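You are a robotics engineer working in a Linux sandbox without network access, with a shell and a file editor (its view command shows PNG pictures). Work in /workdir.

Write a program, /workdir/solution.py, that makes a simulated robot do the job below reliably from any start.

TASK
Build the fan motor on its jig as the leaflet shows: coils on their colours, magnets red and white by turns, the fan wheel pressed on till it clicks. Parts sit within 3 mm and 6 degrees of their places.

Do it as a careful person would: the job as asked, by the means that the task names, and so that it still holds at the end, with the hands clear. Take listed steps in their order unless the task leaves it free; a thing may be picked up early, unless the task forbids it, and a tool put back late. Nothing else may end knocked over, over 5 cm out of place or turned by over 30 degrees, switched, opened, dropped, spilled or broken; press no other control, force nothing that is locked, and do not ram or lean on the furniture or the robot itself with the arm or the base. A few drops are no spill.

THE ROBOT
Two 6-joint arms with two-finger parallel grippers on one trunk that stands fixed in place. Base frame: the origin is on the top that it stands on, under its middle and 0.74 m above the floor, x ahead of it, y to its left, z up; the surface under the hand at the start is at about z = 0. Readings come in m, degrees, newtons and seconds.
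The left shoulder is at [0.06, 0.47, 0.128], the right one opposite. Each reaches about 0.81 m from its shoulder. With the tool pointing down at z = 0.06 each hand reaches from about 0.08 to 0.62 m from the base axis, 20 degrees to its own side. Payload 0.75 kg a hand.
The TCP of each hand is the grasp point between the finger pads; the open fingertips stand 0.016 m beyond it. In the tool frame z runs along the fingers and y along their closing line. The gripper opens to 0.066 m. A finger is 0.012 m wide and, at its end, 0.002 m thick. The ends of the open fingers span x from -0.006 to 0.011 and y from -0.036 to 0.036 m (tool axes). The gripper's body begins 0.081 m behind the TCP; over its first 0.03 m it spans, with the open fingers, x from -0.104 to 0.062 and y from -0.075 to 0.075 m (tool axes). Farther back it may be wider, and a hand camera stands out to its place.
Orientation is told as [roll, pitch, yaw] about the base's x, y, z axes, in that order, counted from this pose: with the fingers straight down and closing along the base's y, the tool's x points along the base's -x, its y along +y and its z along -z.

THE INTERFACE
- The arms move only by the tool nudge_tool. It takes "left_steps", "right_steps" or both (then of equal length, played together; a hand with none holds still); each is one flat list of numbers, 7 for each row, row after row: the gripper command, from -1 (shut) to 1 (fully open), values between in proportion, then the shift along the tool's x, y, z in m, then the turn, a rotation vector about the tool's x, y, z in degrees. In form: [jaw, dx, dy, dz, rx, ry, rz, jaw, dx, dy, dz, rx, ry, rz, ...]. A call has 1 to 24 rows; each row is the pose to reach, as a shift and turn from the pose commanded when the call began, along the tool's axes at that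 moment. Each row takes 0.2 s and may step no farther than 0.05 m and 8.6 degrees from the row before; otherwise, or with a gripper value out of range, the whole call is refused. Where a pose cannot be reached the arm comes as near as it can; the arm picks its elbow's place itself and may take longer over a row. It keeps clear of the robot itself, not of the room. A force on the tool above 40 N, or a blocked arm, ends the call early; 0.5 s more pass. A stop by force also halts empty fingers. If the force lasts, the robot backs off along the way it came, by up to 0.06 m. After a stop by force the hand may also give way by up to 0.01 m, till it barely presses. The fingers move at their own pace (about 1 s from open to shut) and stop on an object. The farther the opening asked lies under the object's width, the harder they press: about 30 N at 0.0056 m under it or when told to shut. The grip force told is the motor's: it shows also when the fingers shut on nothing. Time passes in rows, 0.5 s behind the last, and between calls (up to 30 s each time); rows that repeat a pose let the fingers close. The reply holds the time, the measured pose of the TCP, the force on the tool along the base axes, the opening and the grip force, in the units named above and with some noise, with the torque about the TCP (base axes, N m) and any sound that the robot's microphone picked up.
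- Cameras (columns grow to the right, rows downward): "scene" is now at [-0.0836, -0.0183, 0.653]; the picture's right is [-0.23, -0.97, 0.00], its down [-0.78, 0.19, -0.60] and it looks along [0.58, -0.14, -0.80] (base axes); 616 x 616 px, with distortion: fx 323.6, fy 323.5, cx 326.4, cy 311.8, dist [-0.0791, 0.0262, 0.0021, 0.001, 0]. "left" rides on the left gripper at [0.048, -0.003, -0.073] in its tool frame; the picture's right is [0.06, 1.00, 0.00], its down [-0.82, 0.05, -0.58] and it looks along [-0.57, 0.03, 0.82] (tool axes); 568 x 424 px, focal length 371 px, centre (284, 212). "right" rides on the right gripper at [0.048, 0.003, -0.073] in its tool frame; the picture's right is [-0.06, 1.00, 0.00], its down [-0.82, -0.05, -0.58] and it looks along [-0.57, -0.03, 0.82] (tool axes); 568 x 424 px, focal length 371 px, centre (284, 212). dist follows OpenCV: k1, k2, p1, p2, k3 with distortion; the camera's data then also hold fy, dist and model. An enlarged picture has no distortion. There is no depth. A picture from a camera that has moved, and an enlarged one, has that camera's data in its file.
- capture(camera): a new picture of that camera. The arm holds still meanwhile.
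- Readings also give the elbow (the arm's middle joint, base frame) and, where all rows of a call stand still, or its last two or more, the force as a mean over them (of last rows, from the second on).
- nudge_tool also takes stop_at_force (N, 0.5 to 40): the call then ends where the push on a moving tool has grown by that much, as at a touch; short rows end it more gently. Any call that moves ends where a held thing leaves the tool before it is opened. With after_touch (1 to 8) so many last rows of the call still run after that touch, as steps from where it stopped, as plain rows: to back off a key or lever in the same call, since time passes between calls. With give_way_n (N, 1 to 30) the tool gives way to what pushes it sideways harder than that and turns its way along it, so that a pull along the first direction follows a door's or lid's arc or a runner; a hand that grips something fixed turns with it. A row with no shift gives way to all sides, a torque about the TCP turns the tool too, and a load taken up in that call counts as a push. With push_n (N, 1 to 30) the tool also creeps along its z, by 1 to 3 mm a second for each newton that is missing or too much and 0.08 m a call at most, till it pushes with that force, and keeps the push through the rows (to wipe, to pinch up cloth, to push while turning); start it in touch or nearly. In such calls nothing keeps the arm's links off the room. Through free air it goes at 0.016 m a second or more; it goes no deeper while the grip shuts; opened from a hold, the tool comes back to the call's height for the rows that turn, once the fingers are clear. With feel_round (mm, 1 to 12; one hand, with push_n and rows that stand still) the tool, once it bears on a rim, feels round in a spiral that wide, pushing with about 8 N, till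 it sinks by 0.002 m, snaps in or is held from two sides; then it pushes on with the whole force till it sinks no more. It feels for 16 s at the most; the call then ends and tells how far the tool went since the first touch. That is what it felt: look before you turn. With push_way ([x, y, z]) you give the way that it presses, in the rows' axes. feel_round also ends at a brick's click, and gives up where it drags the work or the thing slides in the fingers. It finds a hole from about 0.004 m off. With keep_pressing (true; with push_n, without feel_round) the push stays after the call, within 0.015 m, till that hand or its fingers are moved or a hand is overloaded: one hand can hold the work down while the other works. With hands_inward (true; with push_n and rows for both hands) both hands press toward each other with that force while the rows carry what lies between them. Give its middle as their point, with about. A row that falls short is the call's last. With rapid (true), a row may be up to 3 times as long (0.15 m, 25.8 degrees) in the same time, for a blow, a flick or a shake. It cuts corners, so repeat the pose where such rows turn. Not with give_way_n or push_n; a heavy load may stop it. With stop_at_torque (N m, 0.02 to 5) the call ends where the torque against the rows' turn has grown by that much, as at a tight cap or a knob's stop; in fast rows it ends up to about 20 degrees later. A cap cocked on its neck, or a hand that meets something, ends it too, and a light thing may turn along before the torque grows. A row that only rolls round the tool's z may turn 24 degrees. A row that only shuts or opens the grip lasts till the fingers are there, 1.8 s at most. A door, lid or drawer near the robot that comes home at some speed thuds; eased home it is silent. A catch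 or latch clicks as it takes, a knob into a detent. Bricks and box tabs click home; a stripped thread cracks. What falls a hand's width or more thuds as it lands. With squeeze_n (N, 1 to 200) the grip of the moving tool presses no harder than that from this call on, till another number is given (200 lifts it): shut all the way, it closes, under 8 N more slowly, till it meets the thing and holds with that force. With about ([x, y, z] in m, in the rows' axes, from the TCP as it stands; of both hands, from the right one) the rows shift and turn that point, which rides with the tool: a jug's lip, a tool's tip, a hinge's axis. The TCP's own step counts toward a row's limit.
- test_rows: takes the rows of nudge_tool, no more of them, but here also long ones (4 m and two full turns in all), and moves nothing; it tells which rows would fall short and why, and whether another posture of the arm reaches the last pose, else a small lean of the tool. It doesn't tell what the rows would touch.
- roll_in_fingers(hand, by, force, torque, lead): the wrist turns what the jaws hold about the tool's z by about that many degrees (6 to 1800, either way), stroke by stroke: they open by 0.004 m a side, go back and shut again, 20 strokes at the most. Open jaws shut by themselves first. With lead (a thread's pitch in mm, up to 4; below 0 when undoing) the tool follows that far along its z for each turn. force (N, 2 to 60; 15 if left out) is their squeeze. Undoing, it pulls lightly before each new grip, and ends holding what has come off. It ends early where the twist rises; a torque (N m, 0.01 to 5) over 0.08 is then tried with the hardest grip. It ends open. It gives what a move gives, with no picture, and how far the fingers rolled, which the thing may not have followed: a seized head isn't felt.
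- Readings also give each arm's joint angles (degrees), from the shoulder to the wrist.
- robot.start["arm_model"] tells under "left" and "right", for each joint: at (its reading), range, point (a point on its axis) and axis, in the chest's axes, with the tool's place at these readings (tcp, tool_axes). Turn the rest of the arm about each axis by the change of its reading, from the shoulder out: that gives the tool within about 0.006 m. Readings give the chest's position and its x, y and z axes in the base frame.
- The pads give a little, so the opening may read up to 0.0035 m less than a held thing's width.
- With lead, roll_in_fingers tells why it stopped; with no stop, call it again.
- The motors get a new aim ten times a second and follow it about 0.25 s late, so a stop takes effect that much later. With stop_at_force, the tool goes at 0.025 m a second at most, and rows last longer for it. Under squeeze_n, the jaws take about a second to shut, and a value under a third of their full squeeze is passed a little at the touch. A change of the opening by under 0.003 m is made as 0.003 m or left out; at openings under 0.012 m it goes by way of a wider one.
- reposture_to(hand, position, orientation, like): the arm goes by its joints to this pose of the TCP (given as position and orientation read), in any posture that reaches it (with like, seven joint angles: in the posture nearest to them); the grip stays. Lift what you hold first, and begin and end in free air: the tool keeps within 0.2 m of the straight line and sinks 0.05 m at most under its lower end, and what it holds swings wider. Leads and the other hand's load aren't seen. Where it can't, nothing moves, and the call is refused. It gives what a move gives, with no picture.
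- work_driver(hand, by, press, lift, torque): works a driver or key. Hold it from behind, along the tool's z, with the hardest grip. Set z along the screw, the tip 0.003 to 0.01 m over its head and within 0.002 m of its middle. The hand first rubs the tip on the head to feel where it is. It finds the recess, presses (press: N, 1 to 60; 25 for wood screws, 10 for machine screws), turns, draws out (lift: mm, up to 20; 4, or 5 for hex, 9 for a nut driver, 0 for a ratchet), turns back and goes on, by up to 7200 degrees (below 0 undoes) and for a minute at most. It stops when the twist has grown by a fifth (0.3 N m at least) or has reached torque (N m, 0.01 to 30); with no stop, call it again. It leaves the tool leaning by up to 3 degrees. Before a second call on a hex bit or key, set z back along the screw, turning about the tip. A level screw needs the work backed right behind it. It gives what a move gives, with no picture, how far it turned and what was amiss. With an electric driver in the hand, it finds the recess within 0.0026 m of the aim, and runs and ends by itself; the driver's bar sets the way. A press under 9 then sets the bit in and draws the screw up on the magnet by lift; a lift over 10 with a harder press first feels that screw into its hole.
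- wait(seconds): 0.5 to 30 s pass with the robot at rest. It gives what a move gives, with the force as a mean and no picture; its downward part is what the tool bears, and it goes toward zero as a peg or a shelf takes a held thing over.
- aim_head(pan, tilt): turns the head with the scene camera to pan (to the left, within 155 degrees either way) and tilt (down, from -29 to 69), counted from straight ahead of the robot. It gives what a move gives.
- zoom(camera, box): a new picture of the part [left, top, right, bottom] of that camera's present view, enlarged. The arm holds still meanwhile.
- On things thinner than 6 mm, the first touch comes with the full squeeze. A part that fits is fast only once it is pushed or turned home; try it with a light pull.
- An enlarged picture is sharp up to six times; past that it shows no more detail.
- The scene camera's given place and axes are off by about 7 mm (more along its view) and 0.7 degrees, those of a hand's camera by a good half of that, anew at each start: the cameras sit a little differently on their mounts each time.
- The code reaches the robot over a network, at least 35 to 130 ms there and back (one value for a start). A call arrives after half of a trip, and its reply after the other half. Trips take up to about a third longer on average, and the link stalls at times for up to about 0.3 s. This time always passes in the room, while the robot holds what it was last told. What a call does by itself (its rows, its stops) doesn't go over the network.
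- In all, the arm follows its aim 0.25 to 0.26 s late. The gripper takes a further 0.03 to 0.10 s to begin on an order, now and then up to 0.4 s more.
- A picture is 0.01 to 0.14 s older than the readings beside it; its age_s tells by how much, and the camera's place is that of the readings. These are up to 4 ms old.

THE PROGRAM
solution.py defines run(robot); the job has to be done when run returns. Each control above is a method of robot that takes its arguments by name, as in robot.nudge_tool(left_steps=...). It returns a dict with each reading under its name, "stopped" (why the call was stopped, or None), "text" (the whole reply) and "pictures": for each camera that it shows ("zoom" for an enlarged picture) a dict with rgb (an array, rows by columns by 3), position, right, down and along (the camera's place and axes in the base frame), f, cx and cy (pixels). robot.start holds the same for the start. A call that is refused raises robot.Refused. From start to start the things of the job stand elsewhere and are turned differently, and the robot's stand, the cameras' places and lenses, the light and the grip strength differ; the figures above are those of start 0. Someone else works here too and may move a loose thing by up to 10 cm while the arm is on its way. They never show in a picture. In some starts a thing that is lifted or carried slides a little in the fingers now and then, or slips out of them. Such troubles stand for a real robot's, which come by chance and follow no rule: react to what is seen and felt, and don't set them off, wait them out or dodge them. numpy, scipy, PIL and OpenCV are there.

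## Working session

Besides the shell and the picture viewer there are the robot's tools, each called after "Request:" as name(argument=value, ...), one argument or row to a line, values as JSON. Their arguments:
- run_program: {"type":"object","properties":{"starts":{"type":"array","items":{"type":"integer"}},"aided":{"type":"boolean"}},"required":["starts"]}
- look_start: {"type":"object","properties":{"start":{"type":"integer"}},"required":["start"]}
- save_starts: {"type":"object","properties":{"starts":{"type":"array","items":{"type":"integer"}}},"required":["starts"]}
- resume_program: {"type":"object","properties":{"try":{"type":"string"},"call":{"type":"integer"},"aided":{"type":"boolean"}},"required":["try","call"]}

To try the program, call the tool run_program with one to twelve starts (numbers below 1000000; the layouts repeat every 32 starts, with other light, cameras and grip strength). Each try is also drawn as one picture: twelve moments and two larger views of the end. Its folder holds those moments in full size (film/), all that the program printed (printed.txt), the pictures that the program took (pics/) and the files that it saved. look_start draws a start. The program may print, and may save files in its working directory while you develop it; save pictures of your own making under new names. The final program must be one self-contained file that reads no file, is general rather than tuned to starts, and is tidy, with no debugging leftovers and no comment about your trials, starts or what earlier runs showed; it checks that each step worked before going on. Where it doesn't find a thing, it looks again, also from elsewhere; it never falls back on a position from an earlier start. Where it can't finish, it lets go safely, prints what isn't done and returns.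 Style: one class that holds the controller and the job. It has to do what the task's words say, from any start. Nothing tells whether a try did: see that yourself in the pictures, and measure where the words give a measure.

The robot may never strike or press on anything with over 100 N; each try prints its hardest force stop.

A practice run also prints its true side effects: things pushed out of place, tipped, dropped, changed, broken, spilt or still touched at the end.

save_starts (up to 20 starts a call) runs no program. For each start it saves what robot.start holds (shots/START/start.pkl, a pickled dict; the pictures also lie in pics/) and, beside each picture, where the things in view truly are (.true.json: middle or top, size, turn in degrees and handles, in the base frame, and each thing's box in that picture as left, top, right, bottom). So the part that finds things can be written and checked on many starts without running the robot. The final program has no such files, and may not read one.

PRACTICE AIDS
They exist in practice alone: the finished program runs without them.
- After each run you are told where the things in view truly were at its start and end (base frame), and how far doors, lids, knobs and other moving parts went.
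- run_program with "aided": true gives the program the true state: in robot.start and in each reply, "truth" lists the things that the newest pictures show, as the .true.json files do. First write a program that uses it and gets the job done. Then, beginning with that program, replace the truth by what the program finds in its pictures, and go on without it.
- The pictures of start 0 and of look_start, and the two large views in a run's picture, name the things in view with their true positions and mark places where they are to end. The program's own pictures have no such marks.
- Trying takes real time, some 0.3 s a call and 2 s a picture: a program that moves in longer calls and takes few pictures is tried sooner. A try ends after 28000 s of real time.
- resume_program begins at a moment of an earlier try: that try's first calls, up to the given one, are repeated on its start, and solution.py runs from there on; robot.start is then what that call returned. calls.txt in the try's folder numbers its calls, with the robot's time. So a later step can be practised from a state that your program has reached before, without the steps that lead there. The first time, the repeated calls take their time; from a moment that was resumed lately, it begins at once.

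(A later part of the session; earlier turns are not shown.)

Request:
run_program(
  starts=[169,168,98,195,199,203],
  aided=true,
)

```text
start 169: the program ran to its end; ended at 1246 s after 1019 calls; force stops 0; side effects: none; picture: runs/031_start169/film.png
truly, at the start (base frame, m): stator board middle [0.208, 0.101, 0.017], turned -109.0 degrees; red coil middle [0.073, 0.159, 0.008], turned 15.0 degrees; yellow coil middle [0.332, 0.16, 0.008], turned -110.0 degrees; blue coil middle [0.436, 0.202, 0.008], turned 62.0 degrees; red coil middle [0.348, 0.22, 0.008], turned -122.0 degrees; yellow coil middle [0.477, 0.372, 0.008], turned -21.0 degrees; blue coil middle [0.115, 0.353, 0.008], turned -29.0 degrees; red coil middle [0.45, 0.444, 0.008], turned -77.0 degrees; yellow coil middle [0.384, 0.357, 0.008], turned -2.0 degrees; blue coil middle [0.386, 0.447, 0.008], turned -40.0 degrees; double row bearing middle [0.479, 0.008, 0.006], turned -65.0 degrees; rotor disc middle [0.175, -0.069, 0.014], turned 157.0 degrees; red magnet middle [0.165, -0.359, 0.007], turned 139.0 degrees; white magnet middle [0.296, -0.294, 0.007], turned 38.0 degrees; red magnet middle [0.282, -0.115, 0.007], turned -71.0 degrees; white magnet middle [0.424, -0.243, 0.007], turned -95.0 degrees
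truly, at the end (base frame, m): stator board middle [0.341, 0.0, 0.029], turned -90.0 degrees; blue coil middle [0.334, -0.038, 0.025], turned 72.0 degrees; red coil middle [0.36, 0.033, 0.025], turned 69.0 degrees; yellow coil middle [0.334, 0.037, 0.025], turned 39.0 degrees; blue coil middle [0.312, 0.024, 0.025], turned -80.0 degrees; red coil middle [0.36, -0.033, 0.025], turned -98.0 degrees; yellow coil middle [0.377, -0.013, 0.025], turned -72.0 degrees; blue coil middle [0.377, 0.013, 0.025], turned -91.0 degrees; double row bearing middle [0.341, 0.0, 0.041], turned -68.0 degrees; rotor disc middle [0.255, -0.021, 0.031], turned 149.0 degrees; red magnet middle [0.165, -0.359, 0.007], turned 139.0 degrees; white magnet middle [0.296, -0.294, 0.007], turned 38.0 degrees; red magnet middle [0.282, -0.115, 0.007], turned -71.0 degrees; white magnet middle [0.424, -0.243, 0.007], turned -95.0 degrees; red magnet middle [0.304, -0.236, 0.007], turned -90.0 degrees; white magnet middle [0.364, -0.401, 0.007], turned -82.0 degrees
Not done: 1 x rotor disc on the stator board, 3 x red magnet on the rotor disc, 3 x white magnet on the rotor disc, 1 x fan wheel on the rotor disc, fan wheel pressed home.
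t=1355 built 12 clicked False notseated 22 setdown 2

start 168: the program ran to its end; ended at 1178 s after 1035 calls; force stops 0; side effects: none; picture: runs/031_start168/film.png
truly, at the start (base frame, m): stator board middle [0.518, 0.142, 0.017], turned 33.0 degrees; red coil middle [0.138, 0.02, 0.008], turned -4.0 degrees; yellow coil middle [0.196, 0.164, 0.008], turned -149.0 degrees; blue coil middle [0.244, 0.087, 0.008], turned -171.0 degrees; red coil middle [0.382, 0.14, 0.008], turned -104.0 degrees; yellow coil middle [0.351, 0.205, 0.008], turned -11.0 degrees; blue coil middle [0.111, 0.189, 0.008], turned 177.0 degrees; red coil middle [0.436, 0.246, 0.008], turned -85.0 degrees; yellow coil middle [0.074, 0.265, 0.008], turned 147.0 degrees; blue coil middle [0.296, 0.217, 0.008], turned 132.0 degrees; double row bearing middle [0.256, -0.239, 0.006], turned -74.0 degrees; rotor disc middle [0.503, -0.491, 0.014], turned -89.0 degrees; red magnet middle [0.156, -0.341, 0.007], turned -58.0 degrees; white magnet middle [0.18, -0.455, 0.007], turned 64.0 degrees; red magnet middle [0.279, -0.44, 0.007], turned -52.0 degrees; white magnet middle [0.279, -0.538, 0.007], turned 87.0 degrees
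truly, at the end (base frame, m): stator board middle [0.341, -0.1, 0.029], turned -90.0 degrees; red coil middle [0.303, -0.1, 0.025], turned -14.0 degrees; yellow coil middle [0.376, -0.113, 0.025], turned -179.0 degrees; blue coil middle [0.334, -0.137, 0.025], turned 109.0 degrees; red coil middle [0.359, -0.133, 0.025], turned -124.0 degrees; yellow coil middle [0.312, -0.125, 0.025], turned -39.0 degrees; blue coil middle [0.311, -0.075, 0.025], turned 132.0 degrees; red coil middle [0.36, -0.067, 0.025], turned -104.0 degrees; yellow coil middle [0.334, -0.062, 0.025], turned -172.0 degrees; blue coil middle [0.376, -0.087, 0.025], turned 132.0 degrees; double row bearing middle [0.341, -0.1, 0.041], turned -74.0 degrees; rotor disc middle [0.342, -0.099, 0.048], turned -30.0 degrees; red magnet middle [0.374, -0.119, 0.045], turned -57.0 degrees; white magnet middle [0.375, -0.08, 0.045], turned 97.0 degrees; red magnet middle [0.309, -0.118, 0.045], turned -23.0 degrees; white magnet middle [0.309, -0.08, 0.045], turned 167.0 degrees
The fan motor is built.
t=1478 built 20 clicked True notseated 9 setdown 2

start 98: the program ran to its end; ended at 1005 s after 952 calls; force stops 0; side effects: none; picture: runs/031_start98/film.png
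truly, at the start (base frame, m): stator board middle [0.152, 0.198, 0.017], turned 5.0 degrees; red coil middle [0.331, 0.252, 0.008], turned 109.0 degrees; yellow coil middle [0.257, 0.178, 0.008], turned 31.0 degrees; blue coil middle [0.411, 0.207, 0.008], turned 81.0 degrees; red coil middle [0.29, 0.222, 0.008], turned 164.0 degrees; yellow coil middle [0.414, 0.346, 0.008], turned 5.0 degrees; blue coil middle [0.293, 0.378, 0.008], turned -130.0 degrees; red coil middle [0.386, 0.421, 0.008], turned -85.0 degrees; yellow coil middle [0.236, 0.369, 0.008], turned -150.0 degrees; blue coil middle [0.27, 0.424, 0.008], turned -71.0 degrees; double row bearing middle [0.023, 0.282, 0.006], turned -26.0 degrees; rotor disc middle [0.166, 0.011, 0.014], turned -136.0 degrees; red magnet middle [0.156, -0.265, 0.007], turned 84.0 degrees; white magnet middle [0.22, -0.302, 0.007], turned 3.0 degrees; red magnet middle [0.247, -0.215, 0.007], turned -110.0 degrees; white magnet middle [0.22, -0.357, 0.007], turned 68.0 degrees
truly, at the end (base frame, m): stator board middle [0.34, 0.0, 0.029], turned -90.0 degrees; rotor disc middle [0.34, -0.001, 0.048], turned -150.0 degrees; red magnet middle [0.306, 0.018, 0.045], turned 84.0 degrees; white magnet middle [0.22, -0.302, 0.007], turned 3.0 degrees; red magnet middle [0.372, 0.018, 0.045], turned 93.0 degrees; white magnet middle [0.22, -0.357, 0.007], turned 68.0 degrees; red magnet middle [0.339, -0.038, 0.045], turned -78.0 degrees; white magnet middle [0.376, -0.243, 0.01], turned -5.0 degrees; fan wheel middle [0.381, -0.21, 0.013], turned 168.0 degrees; parts bin middle [0.695, 0.53, 0.035], turned -91.0 degrees; parts bin middle [0.695, -0.53, 0.035], turned -91.0 degrees
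Not done: 3 x white magnet on the rotor disc, 1 x fan wheel on the rotor disc, fan wheel pressed home.
t=1182 built 16 clicked False notseated 9 setdown 0

start 195: the program ran to its end; ended at 870 s after 810 calls; force stops 0; side effects: none; picture: runs/031_start195/film.png
truly, at the start (base frame, m): stator board middle [0.387, 0.113, 0.017], turned 1.0 degrees; red coil middle [0.063, 0.065, 0.008], turned -155.0 degrees; yellow coil middle [0.198, 0.168, 0.008], turned -102.0 degrees; blue coil middle [0.259, 0.172, 0.008], turned 103.0 degrees; red coil middle [0.173, 0.239, 0.008], turned -67.0 degrees; yellow coil middle [0.384, 0.328, 0.008], turned -96.0 degrees; blue coil middle [0.111, 0.166, 0.008], turned -25.0 degrees; red coil middle [0.444, 0.282, 0.008], turned 9.0 degrees; yellow coil middle [0.256, 0.246, 0.008], turned 176.0 degrees; blue coil middle [0.346, 0.258, 0.008], turned -122.0 degrees; double row bearing middle [0.151, -0.054, 0.006], turned 70.0 degrees; rotor disc middle [0.121, -0.211, 0.014], turned -38.0 degrees; red magnet middle [0.095, -0.351, 0.007], turned 118.0 degrees; white magnet middle [0.217, -0.392, 0.007], turned -28.0 degrees; red magnet middle [0.165, -0.331, 0.007], turned 41.0 degrees; white magnet middle [0.255, -0.463, 0.007], turned 59.0 degrees
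truly, at the end (base frame, m): stator board middle [0.29, -0.049, 0.029], turned -90.0 degrees; red coil middle [0.309, -0.016, 0.025], turned -24.0 degrees; yellow coil middle [0.325, -0.062, 0.025], turned -131.0 degrees; blue coil middle [0.261, -0.025, 0.025], turned 43.0 degrees; red coil middle [0.252, -0.05, 0.025], turned -76.0 degrees; yellow coil middle [0.261, -0.073, 0.025], turned 112.0 degrees; blue coil middle [0.284, -0.087, 0.025], turned 25.0 degrees; yellow coil middle [0.283, -0.012, 0.025], turned -145.0 degrees; blue coil middle [0.325, -0.036, 0.025], turned -152.0 degrees; double row bearing middle [0.29, -0.049, 0.041], turned 55.0 degrees; rotor disc middle [0.29, -0.049, 0.048], turned -29.0 degrees; white magnet middle [0.256, -0.03, 0.045], turned 10.0 degrees; red magnet middle [0.258, -0.068, 0.045], turned 60.0 degrees; fan wheel middle [0.29, -0.049, 0.065], turned 170.0 degrees; parts bin middle [0.645, 0.48, 0.035], turned -91.0 degrees; parts bin middle [0.645, -0.58, 0.035], turned -91.0 degrees
The fan motor is built.
t=1012 built 20 clicked True notseated 0 setdown 2

start 199: the program ran to its end; ended at 1520 s after 1205 calls; force stops 0; side effects: none; picture: runs/031_start199/film.png
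truly, at the start (base frame, m): stator board middle [0.133, 0.114, 0.017], turned 161.0 degrees; red coil middle [0.241, 0.243, 0.008], turned -54.0 degrees; yellow coil middle [0.336, 0.342, 0.008], turned -54.0 degrees; blue coil middle [0.498, 0.357, 0.008], turned -89.0 degrees; red coil middle [0.427, 0.404, 0.008], turned -58.0 degrees; yellow coil middle [0.323, 0.425, 0.008], turned 100.0 degrees; blue coil middle [0.306, 0.285, 0.008], turned -59.0 degrees; red coil middle [0.23, 0.434, 0.008], turned -115.0 degrees; yellow coil middle [0.345, 0.471, 0.008], turned -103.0 degrees; blue coil middle [0.437, 0.452, 0.008], turned 120.0 degrees; double row bearing middle [0.44, 0.573, 0.006], turned 101.0 degrees; rotor disc middle [0.198, -0.061, 0.014], turned 105.0 degrees; red magnet middle [0.065, -0.163, 0.007], turned 130.0 degrees; white magnet middle [0.171, -0.35, 0.007], turned -171.0 degrees; red magnet middle [0.269, -0.189, 0.007], turned -109.0 degrees; white magnet middle [0.31, -0.322, 0.007], turned -166.0 degrees
truly, at the end (base frame, m): stator board middle [0.34, 0.099, 0.029], turned -90.0 degrees; blue coil middle [0.311, 0.123, 0.025], turned -150.0 degrees; blue coil middle [0.334, 0.062, 0.025], turned 148.0 degrees; red coil middle [0.303, 0.099, 0.025], turned -176.0 degrees; yellow coil middle [0.311, 0.075, 0.025], turned -163.0 degrees; rotor disc middle [0.341, 0.099, 0.048], turned 150.0 degrees; white magnet middle [0.341, 0.061, 0.045], turned 53.0 degrees; red magnet middle [0.308, 0.08, 0.045], turned -89.0 degrees; white magnet middle [0.309, 0.118, 0.045], turned 123.0 degrees; fan wheel middle [0.341, 0.099, 0.065], turned -150.0 degrees; parts bin middle [0.695, -0.43, 0.035], turned -91.0 degrees; parts bin middle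 [0.695, 0.63, 0.035], turned -91.0 degrees
The fan motor is built.
t=1818 built 20 clicked True notseated 9 setdown 7

start 203: the program ran to its end; ended at 1325 s after 1007 calls; force stops 0; side effects: none; picture: runs/031_start203/film.png
truly, at the start (base frame, m): stator board middle [0.185, 0.235, 0.017], turned -169.0 degrees; red coil middle [0.286, 0.353, 0.008], turned -110.0 degrees; yellow coil middle [0.242, 0.396, 0.008], turned -45.0 degrees; blue coil middle [0.346, 0.352, 0.008], turned -58.0 degrees; red coil middle [0.278, 0.477, 0.008], turned -22.0 degrees; yellow coil middle [0.362, 0.296, 0.008], turned 51.0 degrees; blue coil middle [0.186, 0.439, 0.008], turned 142.0 degrees; red coil middle [0.364, 0.512, 0.008], turned -5.0 degrees; yellow coil middle [0.309, 0.543, 0.008], turned 98.0 degrees; blue coil middle [0.192, 0.564, 0.008], turned -36.0 degrees; double row bearing middle [0.321, 0.223, 0.006], turned -23.0 degrees; rotor disc middle [0.504, -0.276, 0.014], turned 65.0 degrees; red magnet middle [0.251, -0.295, 0.007], turned 173.0 degrees; white magnet middle [0.211, -0.237, 0.007], turned -13.0 degrees; red magnet middle [0.365, -0.162, 0.007], turned -156.0 degrees; white magnet middle [0.135, -0.347, 0.007], turned 117.0 degrees
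truly, at the end (base frame, m): stator board middle [0.341, 0.1, 0.029], turned -90.0 degrees; red coil middle [0.303, 0.1, 0.025], turned -147.0 degrees; yellow coil middle [0.334, 0.137, 0.025], turned -33.0 degrees; blue coil middle [0.376, 0.113, 0.025], turned -97.0 degrees; yellow coil middle [0.376, 0.087, 0.025], turned -29.0 degrees; blue coil middle [0.312, 0.124, 0.025], turned 31.0 degrees; red coil middle [0.359, 0.133, 0.025], turned -24.0 degrees; yellow coil middle [0.311, 0.076, 0.025], turned 27.0 degrees; blue coil middle [0.334, 0.063, 0.025], turned -61.0 degrees; double row bearing middle [0.341, 0.1, 0.041], turned -33.0 degrees; rotor disc middle [0.359, 0.019, 0.032], turned 81.0 degrees; red magnet middle [0.251, -0.295, 0.007], turned 173.0 degrees; white magnet middle [0.211, -0.237, 0.007], turned -13.0 degrees; red magnet middle [0.365, -0.162, 0.007], turned -156.0 degrees; white magnet middle [0.135, -0.347, 0.007], turned 117.0 degrees; red magnet middle [0.266, -0.211, 0.007], turned 59.0 degrees
Not done: 1 x red coil on the stator board, 1 x rotor disc on the stator board, 3 x red magnet on the rotor disc, 3 x white magnet on the rotor disc, 1 x fan wheel on the rotor disc, fan wheel pressed home.
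t=1565 built 11 clicked False notseated 15 setdown 3
```

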